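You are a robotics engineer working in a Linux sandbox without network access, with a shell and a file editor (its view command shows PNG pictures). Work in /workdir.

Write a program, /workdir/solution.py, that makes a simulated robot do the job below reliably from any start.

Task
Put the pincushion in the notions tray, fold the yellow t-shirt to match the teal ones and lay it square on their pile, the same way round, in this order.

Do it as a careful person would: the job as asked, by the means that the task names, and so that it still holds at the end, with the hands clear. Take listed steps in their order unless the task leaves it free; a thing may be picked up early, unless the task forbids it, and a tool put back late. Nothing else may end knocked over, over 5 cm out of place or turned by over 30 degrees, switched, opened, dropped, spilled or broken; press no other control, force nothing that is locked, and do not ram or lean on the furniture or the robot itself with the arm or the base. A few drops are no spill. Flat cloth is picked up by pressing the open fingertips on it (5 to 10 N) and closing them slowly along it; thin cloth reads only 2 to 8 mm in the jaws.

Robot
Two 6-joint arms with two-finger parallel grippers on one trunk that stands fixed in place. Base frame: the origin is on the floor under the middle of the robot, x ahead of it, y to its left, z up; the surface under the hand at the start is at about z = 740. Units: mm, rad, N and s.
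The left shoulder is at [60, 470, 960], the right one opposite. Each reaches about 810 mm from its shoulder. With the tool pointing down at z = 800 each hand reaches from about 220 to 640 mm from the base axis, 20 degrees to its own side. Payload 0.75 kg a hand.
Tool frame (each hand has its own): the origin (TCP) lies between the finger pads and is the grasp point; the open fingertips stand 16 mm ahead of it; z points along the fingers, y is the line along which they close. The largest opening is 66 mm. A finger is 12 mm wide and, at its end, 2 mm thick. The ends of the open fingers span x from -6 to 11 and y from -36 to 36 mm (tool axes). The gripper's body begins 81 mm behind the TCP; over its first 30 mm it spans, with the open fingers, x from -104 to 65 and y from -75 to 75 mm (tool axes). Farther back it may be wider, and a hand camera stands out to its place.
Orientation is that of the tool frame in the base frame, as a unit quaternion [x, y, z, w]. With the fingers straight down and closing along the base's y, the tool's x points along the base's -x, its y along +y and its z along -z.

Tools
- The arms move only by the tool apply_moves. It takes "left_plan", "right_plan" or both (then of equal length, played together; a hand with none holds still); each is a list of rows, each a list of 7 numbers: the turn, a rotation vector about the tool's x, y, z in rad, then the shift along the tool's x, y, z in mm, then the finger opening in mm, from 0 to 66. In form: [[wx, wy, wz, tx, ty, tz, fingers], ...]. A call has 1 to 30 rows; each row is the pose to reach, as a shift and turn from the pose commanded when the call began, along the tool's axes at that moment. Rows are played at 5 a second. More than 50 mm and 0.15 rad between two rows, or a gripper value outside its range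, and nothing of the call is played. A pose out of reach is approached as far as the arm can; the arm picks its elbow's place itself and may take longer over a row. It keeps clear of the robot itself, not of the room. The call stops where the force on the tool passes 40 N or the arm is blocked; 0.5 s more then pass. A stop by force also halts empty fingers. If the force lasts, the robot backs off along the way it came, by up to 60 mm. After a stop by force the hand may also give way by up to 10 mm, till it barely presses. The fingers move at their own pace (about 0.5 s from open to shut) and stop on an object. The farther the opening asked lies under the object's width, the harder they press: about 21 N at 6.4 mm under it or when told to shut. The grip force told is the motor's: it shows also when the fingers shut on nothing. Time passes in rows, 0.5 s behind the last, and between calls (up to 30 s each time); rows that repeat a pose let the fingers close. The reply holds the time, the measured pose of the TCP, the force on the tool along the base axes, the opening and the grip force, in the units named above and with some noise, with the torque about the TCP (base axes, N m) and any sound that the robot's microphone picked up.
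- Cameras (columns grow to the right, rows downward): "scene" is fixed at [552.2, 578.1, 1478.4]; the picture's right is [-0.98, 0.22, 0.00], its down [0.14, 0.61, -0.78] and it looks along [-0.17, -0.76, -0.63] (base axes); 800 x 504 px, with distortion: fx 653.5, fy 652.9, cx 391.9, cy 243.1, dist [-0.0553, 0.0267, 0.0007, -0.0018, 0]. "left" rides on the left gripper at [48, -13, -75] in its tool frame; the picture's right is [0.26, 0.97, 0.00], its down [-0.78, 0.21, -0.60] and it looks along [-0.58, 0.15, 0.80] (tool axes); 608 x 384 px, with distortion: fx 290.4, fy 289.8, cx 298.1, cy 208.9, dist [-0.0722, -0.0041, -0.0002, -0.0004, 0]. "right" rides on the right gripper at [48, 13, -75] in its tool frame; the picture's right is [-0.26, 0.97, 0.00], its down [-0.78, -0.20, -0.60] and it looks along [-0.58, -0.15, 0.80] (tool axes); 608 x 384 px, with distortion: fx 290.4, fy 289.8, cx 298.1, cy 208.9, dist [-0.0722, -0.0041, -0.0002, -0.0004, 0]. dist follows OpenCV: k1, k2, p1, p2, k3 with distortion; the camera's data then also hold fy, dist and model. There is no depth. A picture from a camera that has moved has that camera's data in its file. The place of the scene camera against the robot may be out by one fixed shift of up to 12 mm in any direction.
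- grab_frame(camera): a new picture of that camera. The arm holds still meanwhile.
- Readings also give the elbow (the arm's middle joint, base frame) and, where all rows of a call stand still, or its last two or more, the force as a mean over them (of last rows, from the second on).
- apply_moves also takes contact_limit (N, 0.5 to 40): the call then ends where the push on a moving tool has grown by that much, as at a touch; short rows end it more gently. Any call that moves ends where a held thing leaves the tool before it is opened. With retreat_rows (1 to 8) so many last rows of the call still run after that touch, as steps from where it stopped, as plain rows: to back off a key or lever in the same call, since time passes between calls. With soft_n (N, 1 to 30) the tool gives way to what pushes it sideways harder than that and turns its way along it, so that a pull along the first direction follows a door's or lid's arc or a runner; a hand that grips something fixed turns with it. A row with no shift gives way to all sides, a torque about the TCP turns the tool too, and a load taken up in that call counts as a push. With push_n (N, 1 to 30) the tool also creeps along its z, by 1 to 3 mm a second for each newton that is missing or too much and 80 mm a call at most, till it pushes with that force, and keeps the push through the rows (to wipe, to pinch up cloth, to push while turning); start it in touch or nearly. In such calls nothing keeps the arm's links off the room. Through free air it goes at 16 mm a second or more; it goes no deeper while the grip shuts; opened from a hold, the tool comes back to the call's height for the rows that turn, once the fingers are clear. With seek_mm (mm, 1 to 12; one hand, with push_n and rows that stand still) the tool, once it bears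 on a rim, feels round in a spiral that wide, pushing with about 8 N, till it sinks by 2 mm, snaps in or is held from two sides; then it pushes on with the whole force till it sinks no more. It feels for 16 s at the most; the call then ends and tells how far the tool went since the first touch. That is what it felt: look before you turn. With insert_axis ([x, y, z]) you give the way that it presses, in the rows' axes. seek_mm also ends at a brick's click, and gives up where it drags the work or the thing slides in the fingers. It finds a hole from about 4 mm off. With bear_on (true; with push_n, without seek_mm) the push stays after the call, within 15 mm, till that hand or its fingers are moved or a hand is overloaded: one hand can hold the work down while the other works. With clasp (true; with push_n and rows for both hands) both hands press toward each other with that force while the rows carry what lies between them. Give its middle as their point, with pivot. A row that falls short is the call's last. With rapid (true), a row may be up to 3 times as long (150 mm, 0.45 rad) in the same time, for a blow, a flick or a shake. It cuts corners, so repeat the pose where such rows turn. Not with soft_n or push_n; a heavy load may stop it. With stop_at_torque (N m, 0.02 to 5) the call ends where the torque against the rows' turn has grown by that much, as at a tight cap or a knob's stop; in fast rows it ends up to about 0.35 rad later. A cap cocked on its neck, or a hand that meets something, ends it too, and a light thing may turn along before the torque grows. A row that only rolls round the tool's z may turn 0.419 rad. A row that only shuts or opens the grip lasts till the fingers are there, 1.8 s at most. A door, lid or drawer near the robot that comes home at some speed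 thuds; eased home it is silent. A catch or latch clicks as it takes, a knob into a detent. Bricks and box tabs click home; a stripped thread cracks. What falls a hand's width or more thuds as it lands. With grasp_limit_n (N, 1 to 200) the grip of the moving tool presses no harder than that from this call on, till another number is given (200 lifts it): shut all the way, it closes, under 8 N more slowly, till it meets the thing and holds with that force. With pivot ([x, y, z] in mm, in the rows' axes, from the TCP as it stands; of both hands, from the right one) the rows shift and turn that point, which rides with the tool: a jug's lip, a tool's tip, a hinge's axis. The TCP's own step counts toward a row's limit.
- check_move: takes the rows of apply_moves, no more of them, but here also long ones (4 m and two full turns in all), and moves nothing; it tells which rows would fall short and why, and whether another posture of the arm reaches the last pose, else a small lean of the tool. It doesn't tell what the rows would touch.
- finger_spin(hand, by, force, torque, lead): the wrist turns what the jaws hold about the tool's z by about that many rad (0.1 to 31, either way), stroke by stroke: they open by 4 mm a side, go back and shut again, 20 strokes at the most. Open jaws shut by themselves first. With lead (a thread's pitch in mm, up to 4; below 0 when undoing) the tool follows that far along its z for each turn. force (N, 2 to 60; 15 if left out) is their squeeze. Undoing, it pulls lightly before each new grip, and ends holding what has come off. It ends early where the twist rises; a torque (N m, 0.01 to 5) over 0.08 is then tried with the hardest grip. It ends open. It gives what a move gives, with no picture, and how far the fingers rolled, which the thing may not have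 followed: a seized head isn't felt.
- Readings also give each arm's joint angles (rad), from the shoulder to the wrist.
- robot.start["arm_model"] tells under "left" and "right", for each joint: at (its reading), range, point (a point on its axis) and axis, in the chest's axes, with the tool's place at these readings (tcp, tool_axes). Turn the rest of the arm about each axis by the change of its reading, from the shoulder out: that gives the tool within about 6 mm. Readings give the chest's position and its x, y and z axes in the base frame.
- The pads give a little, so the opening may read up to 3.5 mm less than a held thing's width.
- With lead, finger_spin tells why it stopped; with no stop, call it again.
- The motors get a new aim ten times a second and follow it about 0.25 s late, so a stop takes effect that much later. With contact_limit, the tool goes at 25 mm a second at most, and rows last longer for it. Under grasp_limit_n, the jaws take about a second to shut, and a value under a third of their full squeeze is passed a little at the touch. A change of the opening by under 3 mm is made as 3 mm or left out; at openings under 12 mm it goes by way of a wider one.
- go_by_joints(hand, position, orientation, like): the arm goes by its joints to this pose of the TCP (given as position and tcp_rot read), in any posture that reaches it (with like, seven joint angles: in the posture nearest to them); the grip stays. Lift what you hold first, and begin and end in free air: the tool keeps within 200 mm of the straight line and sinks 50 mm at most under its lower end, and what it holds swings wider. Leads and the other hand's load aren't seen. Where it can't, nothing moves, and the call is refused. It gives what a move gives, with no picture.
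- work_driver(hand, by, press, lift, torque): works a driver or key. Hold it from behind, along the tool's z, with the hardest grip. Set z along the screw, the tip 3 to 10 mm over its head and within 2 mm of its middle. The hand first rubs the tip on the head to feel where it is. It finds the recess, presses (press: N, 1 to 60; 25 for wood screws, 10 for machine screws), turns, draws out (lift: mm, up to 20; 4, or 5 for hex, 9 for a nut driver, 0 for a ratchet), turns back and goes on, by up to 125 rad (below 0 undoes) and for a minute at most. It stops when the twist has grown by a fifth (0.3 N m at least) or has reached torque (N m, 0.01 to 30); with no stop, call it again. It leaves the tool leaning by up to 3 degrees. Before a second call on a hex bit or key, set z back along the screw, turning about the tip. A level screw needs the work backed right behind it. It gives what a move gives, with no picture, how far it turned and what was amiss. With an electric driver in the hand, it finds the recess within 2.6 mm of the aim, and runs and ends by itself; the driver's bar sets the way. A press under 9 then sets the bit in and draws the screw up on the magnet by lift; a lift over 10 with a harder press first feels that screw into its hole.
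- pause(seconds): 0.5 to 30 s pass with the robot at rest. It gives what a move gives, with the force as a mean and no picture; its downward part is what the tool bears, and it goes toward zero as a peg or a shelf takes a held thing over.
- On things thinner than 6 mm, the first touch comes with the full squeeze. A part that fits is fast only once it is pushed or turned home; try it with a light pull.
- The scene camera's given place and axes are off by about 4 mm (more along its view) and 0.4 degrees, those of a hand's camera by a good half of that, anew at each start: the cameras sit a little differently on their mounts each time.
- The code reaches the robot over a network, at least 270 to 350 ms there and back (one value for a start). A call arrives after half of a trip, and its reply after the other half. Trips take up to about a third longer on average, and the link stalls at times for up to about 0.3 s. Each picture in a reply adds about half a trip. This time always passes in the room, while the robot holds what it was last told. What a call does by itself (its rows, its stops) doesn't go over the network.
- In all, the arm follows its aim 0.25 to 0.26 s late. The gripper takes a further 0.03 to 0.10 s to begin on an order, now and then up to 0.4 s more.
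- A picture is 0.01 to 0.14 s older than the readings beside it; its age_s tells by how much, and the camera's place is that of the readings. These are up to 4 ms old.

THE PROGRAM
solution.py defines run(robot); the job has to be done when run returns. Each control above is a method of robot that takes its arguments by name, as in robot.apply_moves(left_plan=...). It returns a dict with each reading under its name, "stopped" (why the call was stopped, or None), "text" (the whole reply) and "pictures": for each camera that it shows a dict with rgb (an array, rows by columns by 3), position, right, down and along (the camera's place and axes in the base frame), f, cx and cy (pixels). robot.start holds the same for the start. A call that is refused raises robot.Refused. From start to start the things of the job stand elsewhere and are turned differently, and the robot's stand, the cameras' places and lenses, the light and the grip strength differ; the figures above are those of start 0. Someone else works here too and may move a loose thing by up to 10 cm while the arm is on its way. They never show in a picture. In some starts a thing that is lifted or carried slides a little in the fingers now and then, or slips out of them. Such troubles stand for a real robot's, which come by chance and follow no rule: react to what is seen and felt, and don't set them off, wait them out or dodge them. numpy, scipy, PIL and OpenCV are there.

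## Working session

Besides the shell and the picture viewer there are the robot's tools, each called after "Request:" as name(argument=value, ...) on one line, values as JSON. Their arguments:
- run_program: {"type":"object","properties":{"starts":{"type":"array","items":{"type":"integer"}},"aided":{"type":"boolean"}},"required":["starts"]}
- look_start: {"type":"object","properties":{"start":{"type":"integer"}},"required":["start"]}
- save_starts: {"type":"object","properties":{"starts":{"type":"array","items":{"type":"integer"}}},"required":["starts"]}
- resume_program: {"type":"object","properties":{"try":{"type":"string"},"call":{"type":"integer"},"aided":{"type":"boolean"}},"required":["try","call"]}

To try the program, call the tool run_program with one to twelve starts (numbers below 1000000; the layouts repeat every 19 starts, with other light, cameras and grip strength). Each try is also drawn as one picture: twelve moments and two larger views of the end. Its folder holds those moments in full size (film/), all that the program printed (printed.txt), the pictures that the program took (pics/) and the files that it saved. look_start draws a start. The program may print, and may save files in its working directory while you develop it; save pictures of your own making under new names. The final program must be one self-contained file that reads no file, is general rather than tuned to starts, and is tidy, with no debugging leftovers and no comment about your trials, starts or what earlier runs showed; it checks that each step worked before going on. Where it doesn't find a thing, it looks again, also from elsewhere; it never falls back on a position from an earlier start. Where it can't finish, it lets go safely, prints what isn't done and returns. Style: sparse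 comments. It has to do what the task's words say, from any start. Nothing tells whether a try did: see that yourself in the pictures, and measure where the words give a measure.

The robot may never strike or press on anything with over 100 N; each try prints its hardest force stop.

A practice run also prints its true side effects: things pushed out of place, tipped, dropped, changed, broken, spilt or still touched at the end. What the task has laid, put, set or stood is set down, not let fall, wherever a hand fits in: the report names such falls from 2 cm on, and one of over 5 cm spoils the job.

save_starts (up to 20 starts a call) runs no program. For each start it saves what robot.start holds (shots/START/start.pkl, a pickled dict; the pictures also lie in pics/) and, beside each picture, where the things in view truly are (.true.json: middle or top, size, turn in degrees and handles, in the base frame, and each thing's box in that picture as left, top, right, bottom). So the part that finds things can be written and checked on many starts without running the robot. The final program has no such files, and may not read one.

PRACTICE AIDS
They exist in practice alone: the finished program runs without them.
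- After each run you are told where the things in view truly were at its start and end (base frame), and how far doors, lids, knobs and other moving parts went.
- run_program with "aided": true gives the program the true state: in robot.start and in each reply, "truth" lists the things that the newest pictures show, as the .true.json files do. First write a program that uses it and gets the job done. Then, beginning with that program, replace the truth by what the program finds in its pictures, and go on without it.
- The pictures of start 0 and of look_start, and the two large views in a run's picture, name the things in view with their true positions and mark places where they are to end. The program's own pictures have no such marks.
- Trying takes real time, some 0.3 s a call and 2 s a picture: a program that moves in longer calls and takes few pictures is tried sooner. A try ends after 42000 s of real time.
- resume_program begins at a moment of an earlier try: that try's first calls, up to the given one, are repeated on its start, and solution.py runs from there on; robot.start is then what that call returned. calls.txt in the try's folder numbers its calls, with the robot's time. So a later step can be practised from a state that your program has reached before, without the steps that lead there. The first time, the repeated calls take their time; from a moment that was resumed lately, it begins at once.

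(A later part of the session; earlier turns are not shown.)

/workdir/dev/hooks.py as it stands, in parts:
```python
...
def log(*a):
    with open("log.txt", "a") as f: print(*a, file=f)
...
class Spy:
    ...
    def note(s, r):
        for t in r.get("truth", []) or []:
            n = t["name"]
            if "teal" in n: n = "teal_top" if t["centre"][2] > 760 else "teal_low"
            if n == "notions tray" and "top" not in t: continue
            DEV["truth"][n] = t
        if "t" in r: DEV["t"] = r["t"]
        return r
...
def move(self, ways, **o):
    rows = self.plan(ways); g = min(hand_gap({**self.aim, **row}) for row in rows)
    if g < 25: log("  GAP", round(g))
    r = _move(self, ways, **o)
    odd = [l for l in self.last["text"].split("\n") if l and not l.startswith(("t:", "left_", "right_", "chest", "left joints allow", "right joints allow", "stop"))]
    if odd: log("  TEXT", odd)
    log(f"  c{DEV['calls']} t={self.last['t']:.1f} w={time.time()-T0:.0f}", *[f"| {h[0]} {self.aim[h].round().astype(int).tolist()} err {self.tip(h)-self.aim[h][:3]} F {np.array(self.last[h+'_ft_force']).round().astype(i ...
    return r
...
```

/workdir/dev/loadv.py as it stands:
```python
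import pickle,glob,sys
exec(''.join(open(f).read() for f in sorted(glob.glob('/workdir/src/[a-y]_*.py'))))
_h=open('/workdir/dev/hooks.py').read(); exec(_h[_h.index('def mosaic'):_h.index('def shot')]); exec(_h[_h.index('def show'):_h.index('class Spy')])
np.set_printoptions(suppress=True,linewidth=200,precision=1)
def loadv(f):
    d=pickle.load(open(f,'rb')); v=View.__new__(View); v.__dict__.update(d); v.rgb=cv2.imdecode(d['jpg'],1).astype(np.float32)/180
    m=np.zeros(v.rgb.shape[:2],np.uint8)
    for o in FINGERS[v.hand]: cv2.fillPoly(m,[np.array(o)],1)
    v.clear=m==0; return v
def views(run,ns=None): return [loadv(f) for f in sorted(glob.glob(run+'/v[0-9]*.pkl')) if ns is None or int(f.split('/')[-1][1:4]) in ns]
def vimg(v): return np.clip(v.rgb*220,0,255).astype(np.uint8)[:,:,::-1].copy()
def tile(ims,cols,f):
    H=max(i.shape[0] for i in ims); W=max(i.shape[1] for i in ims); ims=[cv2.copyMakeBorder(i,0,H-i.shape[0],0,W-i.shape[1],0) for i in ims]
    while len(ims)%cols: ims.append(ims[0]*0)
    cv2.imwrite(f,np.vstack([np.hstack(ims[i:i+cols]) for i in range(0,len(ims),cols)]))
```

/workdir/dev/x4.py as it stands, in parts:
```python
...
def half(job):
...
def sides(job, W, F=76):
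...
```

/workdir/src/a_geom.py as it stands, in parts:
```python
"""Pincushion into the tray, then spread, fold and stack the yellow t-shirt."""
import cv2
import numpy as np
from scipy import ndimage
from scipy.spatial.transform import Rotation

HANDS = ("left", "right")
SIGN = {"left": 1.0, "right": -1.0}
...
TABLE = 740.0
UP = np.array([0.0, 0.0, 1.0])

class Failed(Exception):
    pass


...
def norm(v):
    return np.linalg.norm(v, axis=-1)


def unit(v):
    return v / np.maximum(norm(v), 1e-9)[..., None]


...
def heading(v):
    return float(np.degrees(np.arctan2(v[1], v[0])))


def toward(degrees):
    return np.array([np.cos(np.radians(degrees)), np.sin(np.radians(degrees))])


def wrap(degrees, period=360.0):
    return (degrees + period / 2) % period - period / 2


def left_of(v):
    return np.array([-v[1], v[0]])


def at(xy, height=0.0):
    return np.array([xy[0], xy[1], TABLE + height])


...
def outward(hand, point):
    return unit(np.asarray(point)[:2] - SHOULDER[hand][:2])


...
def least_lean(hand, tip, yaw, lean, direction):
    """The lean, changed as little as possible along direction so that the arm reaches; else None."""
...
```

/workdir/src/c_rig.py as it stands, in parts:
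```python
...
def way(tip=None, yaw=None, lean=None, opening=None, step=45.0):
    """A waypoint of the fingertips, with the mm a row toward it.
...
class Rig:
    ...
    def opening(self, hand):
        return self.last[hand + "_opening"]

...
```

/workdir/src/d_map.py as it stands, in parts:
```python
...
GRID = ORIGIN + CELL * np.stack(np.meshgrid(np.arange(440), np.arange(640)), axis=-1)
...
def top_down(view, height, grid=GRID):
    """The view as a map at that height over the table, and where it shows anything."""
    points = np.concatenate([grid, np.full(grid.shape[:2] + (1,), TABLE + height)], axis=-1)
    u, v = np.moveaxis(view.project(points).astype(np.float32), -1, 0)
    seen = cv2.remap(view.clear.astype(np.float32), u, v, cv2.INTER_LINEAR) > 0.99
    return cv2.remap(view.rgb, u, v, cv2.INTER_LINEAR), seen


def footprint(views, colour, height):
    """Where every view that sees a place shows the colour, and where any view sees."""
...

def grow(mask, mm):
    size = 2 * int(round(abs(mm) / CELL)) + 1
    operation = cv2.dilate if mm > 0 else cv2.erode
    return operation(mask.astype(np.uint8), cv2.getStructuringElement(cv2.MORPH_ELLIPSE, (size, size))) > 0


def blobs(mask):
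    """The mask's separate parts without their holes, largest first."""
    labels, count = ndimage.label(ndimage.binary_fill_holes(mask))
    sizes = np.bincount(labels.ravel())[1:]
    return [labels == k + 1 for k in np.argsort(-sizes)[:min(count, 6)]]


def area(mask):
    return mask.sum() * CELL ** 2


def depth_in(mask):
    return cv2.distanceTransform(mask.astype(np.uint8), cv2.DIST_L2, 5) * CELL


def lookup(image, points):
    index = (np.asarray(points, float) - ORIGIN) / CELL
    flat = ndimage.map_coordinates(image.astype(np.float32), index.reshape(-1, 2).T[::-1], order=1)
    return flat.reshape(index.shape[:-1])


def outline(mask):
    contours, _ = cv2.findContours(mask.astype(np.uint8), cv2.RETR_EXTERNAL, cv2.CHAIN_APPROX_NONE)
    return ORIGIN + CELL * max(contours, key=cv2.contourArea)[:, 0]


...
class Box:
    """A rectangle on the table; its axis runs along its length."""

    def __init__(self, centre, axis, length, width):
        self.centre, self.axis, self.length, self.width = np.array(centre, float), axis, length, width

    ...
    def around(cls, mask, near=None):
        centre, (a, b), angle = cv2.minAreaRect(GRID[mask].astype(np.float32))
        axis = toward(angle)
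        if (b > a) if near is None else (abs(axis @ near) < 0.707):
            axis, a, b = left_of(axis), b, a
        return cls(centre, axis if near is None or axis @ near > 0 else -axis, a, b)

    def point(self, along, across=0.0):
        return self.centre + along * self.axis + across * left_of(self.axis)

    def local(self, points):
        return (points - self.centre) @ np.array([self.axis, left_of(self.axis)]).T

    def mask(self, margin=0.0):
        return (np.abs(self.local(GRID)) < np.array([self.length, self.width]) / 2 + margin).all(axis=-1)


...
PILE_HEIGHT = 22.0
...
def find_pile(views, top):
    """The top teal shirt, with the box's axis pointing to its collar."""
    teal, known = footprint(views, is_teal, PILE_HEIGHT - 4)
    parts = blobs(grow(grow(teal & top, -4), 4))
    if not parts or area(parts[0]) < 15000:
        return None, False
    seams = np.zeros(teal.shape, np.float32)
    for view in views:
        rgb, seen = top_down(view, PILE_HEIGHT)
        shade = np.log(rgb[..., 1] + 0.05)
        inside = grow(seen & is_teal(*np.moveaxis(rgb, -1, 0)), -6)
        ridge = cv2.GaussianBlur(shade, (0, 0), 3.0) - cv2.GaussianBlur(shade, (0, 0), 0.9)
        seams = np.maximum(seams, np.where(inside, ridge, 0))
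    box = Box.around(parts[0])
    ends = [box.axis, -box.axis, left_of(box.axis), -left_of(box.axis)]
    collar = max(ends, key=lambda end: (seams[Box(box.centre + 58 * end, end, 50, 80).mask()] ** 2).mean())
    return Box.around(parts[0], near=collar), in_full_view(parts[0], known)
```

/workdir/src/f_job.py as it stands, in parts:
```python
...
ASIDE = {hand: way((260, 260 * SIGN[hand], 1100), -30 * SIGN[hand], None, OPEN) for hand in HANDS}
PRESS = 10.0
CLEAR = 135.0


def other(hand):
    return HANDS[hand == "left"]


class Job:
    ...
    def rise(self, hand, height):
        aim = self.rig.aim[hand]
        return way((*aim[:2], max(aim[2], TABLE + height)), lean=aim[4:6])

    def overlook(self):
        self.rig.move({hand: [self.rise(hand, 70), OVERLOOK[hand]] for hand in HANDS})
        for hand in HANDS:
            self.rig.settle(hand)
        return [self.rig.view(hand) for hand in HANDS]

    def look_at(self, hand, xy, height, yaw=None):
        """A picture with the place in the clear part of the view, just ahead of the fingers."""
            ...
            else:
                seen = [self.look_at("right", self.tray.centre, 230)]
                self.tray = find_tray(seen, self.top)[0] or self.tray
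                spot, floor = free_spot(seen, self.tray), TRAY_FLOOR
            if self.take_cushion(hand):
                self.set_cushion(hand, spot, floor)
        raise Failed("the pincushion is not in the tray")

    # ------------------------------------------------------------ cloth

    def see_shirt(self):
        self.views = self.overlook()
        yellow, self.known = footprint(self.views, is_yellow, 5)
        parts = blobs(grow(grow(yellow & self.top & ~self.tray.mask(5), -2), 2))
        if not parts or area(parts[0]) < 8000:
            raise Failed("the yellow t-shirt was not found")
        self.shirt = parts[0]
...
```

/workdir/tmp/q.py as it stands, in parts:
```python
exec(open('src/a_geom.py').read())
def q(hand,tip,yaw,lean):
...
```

View /workdir/tmp/a.png

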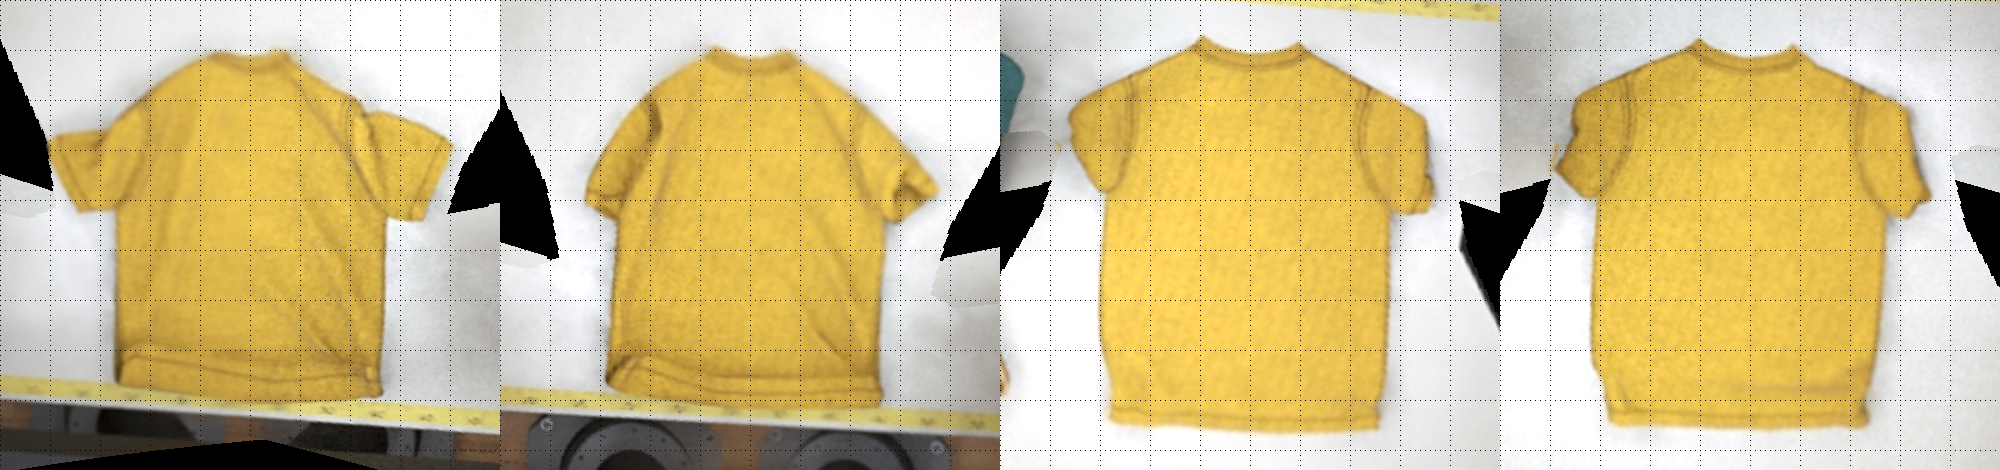

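```bash
cd /workdir && python3 - <<'E'
s=open('src/d_map.py').read()
old=s[s.index("    seams = np.zeros(teal.shape"):s.index("    box = Box.around(parts[0])\n    ends")]
s=s.replace(old,"    seams = seam_map(views, is_teal, PILE_HEIGHT)\n")
s=s.replace('''def grow(mask, mm):''','''def seam_map(views, colour, height):
    """Thin dark lines on cloth of that colour."""
    seams = np.zeros(GRID.shape[:2], np.float32)
    for view in views:
        rgb, seen = top_down(view, height)
        shade = np.log(rgb[..., 1] + 0.05)
        inside = grow(seen & colour(*np.moveaxis(rgb, -1, 0)), -6)
        ridge = cv2.GaussianBlur(shade, (0, 0), 3.0) - cv2.GaussianBlur(shade, (0, 0), 0.9)
        seams = np.maximum(seams, np.where(inside, ridge, 0))
    return seams


def grow(mask, mm):''')
s=s.replace('''        return self.centre + along * self.axis + across * left_of(self.axis)
''','''        return self.centre + np.multiply.outer(along, self.axis) + np.multiply.outer(across, left_of(self.axis))
''').replace("def __init__(self, centre, axis, length, width):","def __init__(self, centre, axis, length=0.0, width=0.0):")
open('src/d_map.py','w').write(s)
s=open('src/a_geom.py').read()
s=s.replace("import cv2\n","from itertools import permutations\n\nimport cv2\n").replace("from scipy import ndimage\n","from scipy import ndimage, optimize\n")
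s=s.replace('''class Failed(Exception):
    pass
''','''class Failed(Exception):
    """A step can't be done."""
''')
open('src/a_geom.py','w').write(s)
E
cat > src/e_shirt.py <<'E'
# ---------------------------------------------------------------- the shirt's shape

# Points on the flat shirt's outline, along and across it from the middle of its top edge.
NECKLINE = [(u, side * v) for u, v in ((0, 0), (3, 25), (7, 45), (-5, 65)) for side in (1, -1)]
SHOULDER_SEAM = [(-18, 85), (-32, 105)]
SIDE_SEAM = [(u, 140) for u in range(-200, -321, -20)]
HEM_WIDTH, SHIRT_LENGTH = 285.0, 385.0


def flank(hand):
    return [(u, SIGN[hand] * v) for u, v in SHOULDER_SEAM + SIDE_SEAM]


class Shirt:
    """The yellow cloth as some views show it."""

    def __init__(self, mask, views):
        self.mask, self.views = mask, views
        self.rim = outline(mask)
        self.depth = depth_in(mask) - depth_in(~mask)
        disc = cv2.getStructuringElement(cv2.MORPH_ELLIPSE, (25, 25)).astype(np.float32)
        self.bluntness = lookup(cv2.filter2D(mask.astype(np.float32), -1, disc / disc.sum()), self.rim)

    def inset(self, point, depth):
        near = self.mask & (norm(GRID - point) < 40)
        return point + depth * unit(GRID[near].mean(axis=0) - point)

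    def tip(self):
        """The point that sticks out farthest from the bulk."""
        bulk = grow(grow(self.mask, -44), 44)
        out = lookup(depth_in(~bulk), self.rim) if bulk.any() else norm(self.rim - self.rim.mean(axis=0))
        return self.rim[np.argmax(out + 0.1 * self.rim[:, 1])]

    def ends(self):
        apart = norm(self.rim[:, None] - self.rim)
        return self.rim[list(np.unravel_index(apart.argmax(), apart.shape))]

    def corners(self):
        sharpest = ndimage.minimum_filter1d(self.bluntness, 31, mode="wrap")
        return self.rim[(self.bluntness == sharpest) & (self.bluntness < 0.42)]

    def trailing_pair(self, held):
        """After a lay: the corner that hung lowest, and the held point that is its like."""
        line = Box(np.mean(held, axis=0), unit(held[1] - held[0]))
        behind = line.local(self.rim)[:, 1] * np.sign(line.local(GRID[self.mask])[:, 1].mean())
        lowest = self.rim[np.argmax(behind - 200 * self.bluntness)]
        mate = max(held, key=lambda point: norm(point - lowest))
        near = norm(self.rim - mate) < 60
        if not near.any():
            return None
        return lowest, self.rim[near][np.argmax(norm(self.rim[near] - lowest))]

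    def hems(self):
        """Straight edges as long as the hem with square corners, as (stitching seen, corner, corner)."""
        seams = seam_map(self.views, is_yellow, 3)
        for a, b in permutations(self.corners(), 2):
            edge, length = Box((a + b) / 2, unit(b - a)), norm(b - a)
            if not 0.78 * HEM_WIDTH < length < 1.1 * HEM_WIDTH:
                continue
            along = length * np.linspace(-0.42, 0.42, 30)
            off = lookup(self.depth, edge.point(along))
            behind = lookup(self.mask, edge.point(along[:, None], np.arange(25, 80, 10)))
            beside = lookup(self.mask, edge.point(np.array([[-1], [1]]) * (length / 2 + 38), np.arange(0, 60, 10)))
            if np.abs(off).max() < 20 and behind.mean() > 0.95 and beside.mean() < 0.1:
                stitching = lookup(seams, edge.point(along[:, None], np.arange(7, 17, 2) - off[:, None]))
                yield np.median(stitching.max(axis=1)), a, b

    def fit(self, points, frame):
        """The frame near the given one that brings the points onto the outline, and how far they miss it."""
        along, across = np.array(points, float).T

        def moved(x):
            return Box(frame.centre + x[:2], toward(heading(frame.axis) + x[2] / 3))

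        fit = optimize.least_squares(lambda x: lookup(self.depth, moved(x).point(along, across)), np.zeros(3),
                                     loss="soft_l1", f_scale=5, diff_step=None, x_scale=10, max_nfev=25)
        return moved(fit.x), np.sqrt((fit.fun ** 2).mean())

    def flat(self):
        """The frame at the collar if the shirt lies spread out, else None."""
        if area(self.mask) < 0.8 * HEM_WIDTH * SHIRT_LENGTH:
            return None
        middle, points = GRID[self.mask].mean(axis=0), NECKLINE + flank("left") + flank("right")
        frame, miss = min((self.fit(points, Box(middle + 175 * toward(angle), toward(angle)))
                           for angle in range(0, 360, 30)), key=lambda found: found[1])
        body = lookup(self.mask, frame.point(np.arange(-325, -55, 10)[:, None], np.arange(-115, 116, 10)))
        return frame if miss < 9 and body.mean() > 0.985 else None

    def span(self, frame, along, reach=6.0):
        """The right and left bounds at places along the frame."""
        rim = frame.local(self.rim)
        cuts = [rim[np.abs(rim[:, 0] - u) < reach, 1] for u in along]
        return np.array([(cut.min(), cut.max()) if len(cut) else (0, 0) for cut in cuts])

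    def squared(self, frame, along):
        """The frame turned and shifted to the middle between both long edges, and the widths there."""
        bounds = self.span(frame, along)
        slope, shift = np.polyfit(along, bounds.mean(axis=1), 1)
        return Box(frame.point(0, shift), unit(frame.axis + slope * left_of(frame.axis))), np.diff(bounds)[:, 0]

    def extent(self, frame):
        """Rows of the least and the greatest local coordinates."""
        rim = frame.local(self.rim)
        return np.array([rim.min(axis=0), rim.max(axis=0)])

    def neck_band(self, frame, height=3.0):
        """How clearly the front's deep neck band shows."""
        across = np.arange(-26, 27, 2)
        arcs = np.arange(-50, -25, 2)[:, None] + across ** 2 / 85
        return np.median(lookup(seam_map(self.views, is_yellow, height), frame.point(arcs, across)), axis=1).max()


E
python3 - <<'E'
s=open('/workdir/src/f_job.py').read()
s=s[:s.index("    # ------------------------------------------------------------ cloth")]
s+='''    # ------------------------------------------------------------ handling cloth

    def see_shirt(self):
        views = self.overlook()
        yellow = footprint(views, is_yellow, 5)[0]
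        parts = blobs(grow(grow(yellow & self.top & ~self.tray.mask(5), -2), 2))
        if not parts or area(parts[0]) < 8000:
            raise Failed("the yellow t-shirt was not found")
        return Shirt(parts[0], views)

    def free_right(self, x_from, x_to):
        """The right bound of the free table between two distances from the robot."""
        taken = (self.pile.mask(6) | self.tray.mask()) & (GRID[..., 0] > x_from) & (GRID[..., 0] < x_to)
        return GRID[taken][:, 1].max() if taken.any() else self.sides[2]

    def grip(self, hand, xy, yaw=None, opening=30.0):
        """A pose with both fingertips on the cloth, turned from yaw only as far as reach demands; else None."""
        away = heading(outward(hand, xy))
        yaw = away if yaw is None else yaw
        for share in np.linspace(0, 1, 9):
            facing = yaw + share * wrap(away - yaw)
            lean = least_lean(hand, at(xy), facing, np.zeros(2), toward(facing))
            if lean is not None and norm(lean) < 24 + 24 * share:
                return way(at(xy), facing, lean, opening)
        return None

    def holding(self, hand):
        return self.rig.aim[hand][6] < 1 and 0.8 < self.rig.opening(hand) < 20

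    def pinch(self, grips, clear=60.0):
        """Press the open fingertips down and shut them along the cloth. Lets go unless all hold."""
        def pose(hand, height, step, gap=1.0):
            grip = grips[hand]
            shift = np.append(0.5 * min(height, 0) * outward(hand, grip), height)
            return way(grip[:3] + shift, grip[3], grip[4:6], gap * grip[6], step)

        if any(grip is None for grip in grips.values()):
            return False
        over = {hand: [self.rise(hand, clear), pose(hand, clear, 45), pose(hand, 22, 20)] for hand in grips}
        shut = {hand: [pose(hand, -PRESS, 5)] + [pose(hand, 0.4 * k - PRESS, 5, gap)
                                                 for k, gap in enumerate((1, 0.8, 0.6, 0.4, 0, 0, 0))]
                for hand in grips}
        if not self.rig.move(over) and not self.rig.move(shut) and all(map(self.holding, grips)):
            return True
        self.release(grips)
        return False

    def release(self, hands, opening=34.0):
        aims = self.rig.aim
        self.rig.move({hand: [way(aims[hand][:3] + lift * UP, lean=aims[hand][4:6], opening=opening, step=20)
                              for lift in (1, 2, 4, 50)] for hand in hands})

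    def carry(self, ways):
        """Move pinched cloth. If that fails, what is still held is laid on the free table."""
        rig = self.rig
        if not rig.move(ways) and all(map(self.holding, ways)):
            return True
        hands = [hand for hand in ways if self.holding(hand)]
        self.release([hand for hand in ways if hand not in hands] or [])
        if hands:
            spots = {hand: np.clip(rig.aim[hand][:2], [320, -90], [520, 170]) for hand in hands}
            rig.move({hand: [way((*spots[hand], max(rig.aim[hand][2], TABLE + 30))), way(at(spots[hand], 25))]
                      for hand in hands})
            self.release(hands)
        return False

    # ------------------------------------------------------------ spreading the shirt

    def middle(self):
        """The line down the table on which the shirt is spread."""
        return np.clip(self.free_right(430, 640) + 200, 0, 45)

    def string_out(self, shirt, tip):
        """Hang the shirt from one point and lay it across the table in a line."""
        point = shirt.inset(tip, 10)
        hand = "left" if self.grip("left", point) is not None else "right"
        if not self.pinch({hand: self.grip(hand, point)}, CLEAR):
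            return False
        x = max(self.sides[0] + 130, 370)
        right, left = max(self.free_right(0, x + 120) + 50, -190), min(self.sides[3] - 50, 290)
        start, end = (left, right) if hand == "left" else (right + 40, 190)
        rig = self.rig
        rig.move({other(hand): [ASIDE[other(hand)]]})
        if not self.carry({hand: [self.rise(hand, 120), way(at((x + 20, start), 530)), way(at((x, end), 28))]}):
            return False
        self.release([hand])
        return True

    def shake_out(self, shirt, ends, hem):
        """Hang the shirt taut between two points and lay it down, from the hem toward the robot, else away.

        Returns where the two points were let go, or None."""
        points = dict(zip(HANDS, sorted((shirt.inset(end, 11) for end in ends), key=lambda point: -point[1])))
        apart = norm(points["left"] - points["right"])
        grips = {hand: self.grip(hand, points[hand], -15 * SIGN[hand] if hem else None) for hand in HANDS}
        if apart < 190 or not self.pinch(grips, 80):
            return None
        gap = HEM_WIDTH - 12 if hem else min(apart + 20, 430)
        near = max(self.sides[0] + 20, 262)
        start, end, high = (near + 410, near, 430) if hem else (290, 590, 380)
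        x, y = np.mean(list(points.values()), axis=0)[0], self.middle()

        def pose(hand, x, width, height):
            return way(at((x, y + SIGN[hand] * width / 2), height), -20 * SIGN[hand])

        if not self.carry({hand: [self.rise(hand, 40), pose(hand, x, min(apart, gap) - 20, 200),
                                  pose(hand, (x + start) / 2, gap, high), pose(hand, start, gap, high), way(),
                                  pose(hand, end, gap - 3, 25), pose(hand, end, gap - 12, 13)] for hand in HANDS}):
            return None
        held = [self.rig.tip(hand)[:2] for hand in HANDS]
        self.release(HANDS)
        return held

    def spread(self):
        """Lay the shirt flat, face up, with its collar away from the robot."""
        held, since_line = None, 0
        for _ in range(20):
            shirt = self.see_shirt()
            frame = shirt.flat()
            hem = max(shirt.hems(), key=lambda found: found[0], default=None)
            since_line += 1
            if frame is not None:
                face_up = self.face_up(shirt, frame)
                if face_up and abs(heading(frame.axis)) < 10 and norm(frame.centre - [645, self.middle()]) < 55:
                    return shirt, frame
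                wanted = frame.point(-SHIRT_LENGTH, np.array([1, -1]) * HEM_WIDTH / 2)
                hem = (1, *(shirt.rim[np.argmin(norm(shirt.rim - point))] for point in wanted))
                if face_up != (frame.axis[0] > 0):
                    self.string_out(shirt, max(hem[1:], key=lambda point: point[1]))
                    held, since_line = None, 0
                    continue
            ends = hem[1:] if hem else held and shirt.trailing_pair(held)
            if not ends and norm(np.subtract(*shirt.ends())) > 290:
                ends = tuple(shirt.ends())
            if ends and since_line <= 6:
                held = self.shake_out(shirt, ends, bool(hem))
            else:
                self.string_out(shirt, shirt.tip())
                held, since_line = None, 0
        raise Failed("the t-shirt could not be spread out")

    # ------------------------------------------------------------ folding

    def tuck_side(self, shirt, frame, side):
        """Lift the shirt along a fold line, so that the side hangs, and lay it down onto that side."""
        sign, yaw = SIGN[side], heading(frame.axis)
        hem = max(shirt.extent(frame)[0, 0] + 22, (283 - frame.point(0, sign * FOLD)[0]) / frame.axis[0])
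        places = {side: (SIDE_GRIP, FOLD - 2), other(side): (hem, FOLD - 2)}
        if not self.pinch({hand: self.grip(hand, frame.point(u, sign * v), yaw, 28) for hand, (u, v) in places.items()}):
            return False

        def pose(hand, inward, height):
            u, v = places[hand]
            return way(at(frame.point(u + (3 if hand == side else -3), sign * (v - inward)), height), step=30)

        if self.carry({hand: [self.rise(hand, 12)] + [pose(hand, *step) for step in SIDE_PATH] for hand in HANDS}):
            self.release(HANDS, 30)
        return True

    def tuck_hem(self, shirt, frame):
        """Lift the strip across its middle and lay the collar half over the hem half."""
        line = shirt.extent(frame)[1, 0] - TOP_HALF
        leans = {hand: -24 * SIGN[hand] * left_of(frame.axis) for hand in HANDS}

        def pose(hand, ahead, height, across=56.0):
            return way(at(frame.point(line + ahead, SIGN[hand] * across), height),
                       heading(frame.axis) + 90 * SIGN[hand], leans[hand], step=30)

        grips = {hand: np.r_[pose(hand, 0, 0, 55)[:6], 40, 45] for hand in HANDS}
        if not self.pinch(grips):
            return False
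        if self.carry({hand: [self.rise(hand, 12)] + [pose(hand, *step) for step in HEM_PATH] for hand in HANDS}):
            self.release(HANDS, 40)
        return True

    def fold(self, shirt, frame):
        """Sides and hem under, each step checked. Returns the packet and its frame, or None."""
        self.tuck_side(shirt, frame, "right")
        shirt = self.see_shirt()
        frame, miss = shirt.fit(NECKLINE + flank("left"), frame)
        self.note("side1", shirt, frame, miss, shirt.span(frame, np.arange(-320, -30, 40))[:, 0])
        self.tuck_side(shirt, frame, "left")
        shirt = self.see_shirt()
        frame, widths = shirt.squared(frame, np.arange(-320, -40, 20))
        self.note("strip", shirt, frame, widths, shirt.extent(frame).ravel())
        self.tuck_hem(shirt, frame)
        shirt = self.see_shirt()
        frame = Box(GRID[shirt.mask].mean(axis=0), frame.axis)
        frame, widths = shirt.squared(frame, np.arange(-60, 51, 10))
        self.note("packet", shirt, frame, widths, shirt.extent(frame).ravel())
        return shirt, frame

    # ------------------------------------------------------------ onto the pile

    def pile_views(self):
        return [self.look_at("right", self.pile.centre, 300, yaw) for yaw in (0, 50)]

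    def slide_onto_pile(self, shirt, frame):
        """Pinch the packet's right edge and draw it up onto the pile."""
        pile, (low, high) = self.pile, shirt.extent(frame)
        middle = (low[0] + high[0]) / 2
        right, left = np.median(shirt.span(frame, middle + np.arange(-30, 31, 10)), axis=0)
        point = frame.point(middle - 4, right + EDGE_GRIP - 30)
        if not self.pinch({"right": self.grip("right", point, heading(frame.axis), 60)}):
            return False
        stop = EDGE_GRIP - (left - right) / 2 - 4

        def pose(across, height, step=20, opening=None):
            return way(at(pile.point(-4, across), height), heading(pile.axis), None, opening, step)

        first = point - 35 * left_of(frame.axis)
        lead_in = np.clip(pile.local(first)[1] - 60, 90, 190)
        if self.carry({"right": [self.rise("right", 15), way(at(first, 60), step=15), pose(lead_in, 80), pose(stop, 84),
                                 pose(stop, 61, 6)]}):
            self.rig.move({"right": [pose(stop - gap / 2, 61 + k, opening=gap)
                                     for k, gap in enumerate((14, 26, 38, 52, 66, 66))] + [pose(stop - 33, 120)]})
        return True


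'''
s=s.replace('''CLEAR = 135.0
''','''CLEAR = 135.0
FOLD, TOP_HALF, EDGE_GRIP = 82.0, 194.0, 54.0
SIDE_GRIP = -55.0
SIDE_PATH = [(40, 90), (125, 180), (140, 148), (80, 45), (45, 22), (0, 11)]
HEM_PATH = [(50, 80), (145, 138), (20, 135), (-70, 50), (-110, 20)]
''').replace('''        self.release([hand for hand in ways if hand not in hands] or [])
''','''        if len(hands) < len(ways):
            self.release([hand for hand in ways if hand not in hands])
''')
open('/workdir/src/f_job.py','w').write(s)
E
cat > tmp/t.py <<'E'
exec(open('dev/loadv.py').read())
import re,time
def shots(run):
    for l in open(f'runs/{run}/log.txt'):
        m=re.match(r'SHOT (\d+) (\S+) c(\d+) v(\d+)',l)
        if m: yield m[2],int(m[4])
ims=[]
for run in ('006_start6','006_start8','006_start14','006_start1'):
  held=None
  for k,n in shots(run):
    if k not in ('line','hem','flat'): continue
    V=views('runs/'+run,[n-1,n]); m=blobs(grow(grow(footprint(V,is_yellow,5)[0],-2),2))[0]; t=time.time(); S=Shirt(m,V)
    f=S.flat(); H=list(S.hems()); print(run,k,'flat',f and (f.centre,round(heading(f.axis)),round(S.neck_band(f),3)),[(round(float(h[0]),3),round(norm(h[1]-h[2]))) for h in H],round(area(m)),round(time.time()-t,2))
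E
python3 tmp/t.py
```

```text
006_start6 line flat None [] 30688 0.08
006_start6 hem flat None [] 69028 0.09
006_start6 flat flat (array([542. ,  24.1]), 5, np.float32(0.01)) [] 103516 0.5
006_start8 line flat None [] 22276 0.07
006_start8 line flat None [] 25380 0.08
006_start8 hem flat None [(0.014, 287), (0.017, 278), (0.048, 258)] 67172 0.07
006_start8 flat flat (array([601.2,   8.6]), 1, np.float32(0.011)) [] 102756 1.39
006_start14 line flat None [] 41920 0.07
006_start14 line flat None [] 78792 0.08
006_start14 hem flat None [(0.042, 270)] 77756 0.08
006_start14 flat flat (array([269.7, -11.2]), -176, np.float32(0.01)) [(0.005, 305), (0.042, 264)] 109144 0.28
006_start1 line flat None [] 34796 0.07
006_start1 line flat None [] 75968 0.09
006_start1 hem flat None [(0.051, 250)] 71320 0.07
006_start1 flat flat (array([284.6,  -9.4]), 180, np.float32(0.01)) [(0.045, 252)] 108320 0.28
```

```bash
cd /workdir && ls -la src dev runs | head -80 && wc -l src/*.py dev/*.py
```

```text
dev:
total 152
drwxr-xr-x 2 agent agent 4096 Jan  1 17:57 .
drwxr-xr-x 9 agent agent 4096 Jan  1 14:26 ..
-rwxr-xr-x 1 agent agent  156 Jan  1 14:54 build.sh
-rw-r--r-- 1 agent agent 2204 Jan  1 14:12 calib1.py
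-rw-r--r-- 1 agent agent 5717 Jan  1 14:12 calib2.py
-rw-r--r-- 1 agent agent 1454 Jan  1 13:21 cam.py
-rw-r--r-- 1 agent agent  979 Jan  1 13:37 crop.py
-rw-r--r-- 1 agent agent 3232 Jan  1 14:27 design.py
-rw-r--r-- 1 agent agent 1736 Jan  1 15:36 design2.py
-rw-r--r-- 1 agent agent  931 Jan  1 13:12 e1.py
-rw-r--r-- 1 agent agent 2050 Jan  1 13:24 e2.py
-rw-r--r-- 1 agent agent 2568 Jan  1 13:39 e3.py
-rw-r--r-- 1 agent agent 4828 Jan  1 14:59 fake.py
-rw-r--r-- 1 agent agent 5698 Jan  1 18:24 hooks.py
-rw-r--r-- 1 agent agent 1141 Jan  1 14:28 layouts.py
-rw-r--r-- 1 agent agent 7692 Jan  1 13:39 lib0.py
-rw-r--r-- 1 agent agent 1108 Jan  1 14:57 loadv.py
-rw-r--r-- 1 agent agent  585 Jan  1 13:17 mont.py
-rw-r--r-- 1 agent agent  959 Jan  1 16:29 res.py
-rw-r--r-- 1 agent agent 1389 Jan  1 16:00 servo.py
-rw-r--r-- 1 agent agent 1655 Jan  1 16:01 servo2.py
-rw-r--r-- 1 agent agent 1015 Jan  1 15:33 sheet.py
-rw-r--r-- 1 agent agent  568 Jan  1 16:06 state.py
-rw-r--r-- 1 agent agent  863 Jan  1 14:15 t1.py
-rw-r--r-- 1 agent agent 1416 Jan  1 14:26 tcal.py
-rw-r--r-- 1 agent agent 1207 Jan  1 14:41 tcol.py
-rw-r--r-- 1 agent agent 1303 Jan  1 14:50 tmap.py
-rw-r--r-- 1 agent agent 7081 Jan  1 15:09 x1.py
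-rw-r--r-- 1 agent agent 1739 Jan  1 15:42 x2.py
-rw-r--r-- 1 agent agent 3451 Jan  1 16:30 x3.py
-rw-r--r-- 1 agent agent 3841 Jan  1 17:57 x4.py
-rw-r--r-- 1 agent agent 1328 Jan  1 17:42 x5.py
-rw-r--r-- 1 agent agent 3219 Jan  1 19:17 x6.py

runs:
total 144
drwxr-xr-x 36 agent agent 4096 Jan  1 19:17 .
drwxr-xr-x  9 agent agent 4096 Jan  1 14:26 ..
drwxr-xr-x  4 agent agent 4096 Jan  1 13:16 002_start8
drwxr-xr-x  4 agent agent 4096 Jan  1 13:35 004_start36
drwxr-xr-x  4 agent agent 4096 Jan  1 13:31 004_start6
drwxr-xr-x  4 agent agent 4096 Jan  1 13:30 004_start8
drwxr-xr-x  4 agent agent 4096 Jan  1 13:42 005_start1
drwxr-xr-x  4 agent agent 4096 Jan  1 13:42 005_start12
drwxr-xr-x  4 agent agent 4096 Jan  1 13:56 005_start36
drwxr-xr-x  4 agent agent 4096 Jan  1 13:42 005_start4
drwxr-xr-x  4 agent agent 4096 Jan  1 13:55 005_start6
drwxr-xr-x  4 agent agent 4096 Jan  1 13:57 005_start8
drwxr-xr-x  4 agent agent 4096 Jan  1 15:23 006_start0
drwxr-xr-x  4 agent agent 4096 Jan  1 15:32 006_start1
drwxr-xr-x  4 agent agent 4096 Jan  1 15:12 006_start11
drwxr-xr-x  4 agent agent 4096 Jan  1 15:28 006_start12
drwxr-xr-x  4 agent agent 4096 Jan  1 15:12 006_start13
drwxr-xr-x  4 agent agent 4096 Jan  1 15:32 006_start14
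drwxr-xr-x  4 agent agent 4096 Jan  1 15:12 006_start36
drwxr-xr-x  4 agent agent 4096 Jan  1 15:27 006_start6
drwxr-xr-x  4 agent agent 4096 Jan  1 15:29 006_start8
drwxr-xr-x  4 agent agent 4096 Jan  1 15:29 006_start9
drwxr-xr-x  4 agent agent 4096 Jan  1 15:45 007_start0
drwxr-xr-x  4 agent agent 4096 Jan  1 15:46 007_start1
drwxr-xr-x  4 agent agent 4096 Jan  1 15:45 007_start14
drwxr-xr-x  4 agent agent 4096 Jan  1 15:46 007_start8
drwxr-xr-x  4 agent agent 4096 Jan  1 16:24 008_start14
drwxr-xr-x  4 agent agent 4096 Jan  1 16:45 009_start14
drwxr-xr-x  4 agent agent 4096 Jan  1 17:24 010_start14
drwxr-xr-x  4 agent agent 4096 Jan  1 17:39 011_start14
drwxr-xr-x  4 agent agent 4096 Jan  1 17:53 012_start14
drwxr-xr-x  4 agent agent 4096 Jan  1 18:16 013_start14
drwxr-xr-x  4 agent agent 4096 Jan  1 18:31 014_start14
drwxr-xr-x  4 agent agent 4096 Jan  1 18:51 015_start14
drwxr-xr-x  4 agent agent 4096 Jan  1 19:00 016_start14
drwxr-xr-x  4 agent agent 4096 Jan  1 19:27 017_start14

src:
total 68
drwxr-xr-x 2 agent agent  4096 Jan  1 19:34 .
drwxr-xr-x 9 agent agent  4096 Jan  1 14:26 ..
-rw-r--r-- 1 agent agent  5083 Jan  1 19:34 a_geom.py
   140 src/a_geom.py
   167 src/b_view.py
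   147 src/c_rig.py
   165 src/d_map.py
   112 src/e_shirt.py
   375 src/f_job.py
    39 dev/calib1.py
    86 dev/calib2.py
    24 dev/cam.py
    17 dev/crop.py
    60 dev/design.py
    28 dev/design2.py
    20 dev/e1.py
    32 dev/e2.py
    46 dev/e3.py
    53 dev/fake.py
    82 dev/hooks.py
    20 dev/layouts.py
   129 dev/lib0.py
    15 dev/loadv.py
    10 dev/mont.py
    11 dev/res.py
    22 dev/servo.py
    27 dev/servo2.py
    15 dev/sheet.py
     8 dev/state.py
    19 dev/t1.py
    28 dev/tcal.py
    20 dev/tcol.py
    16 dev/tmap.py
    90 dev/x1.py
    26 dev/x2.py
    41 dev/x3.py
    48 dev/x4.py
    14 dev/x5.py
    36 dev/x6.py
  2188 total
```

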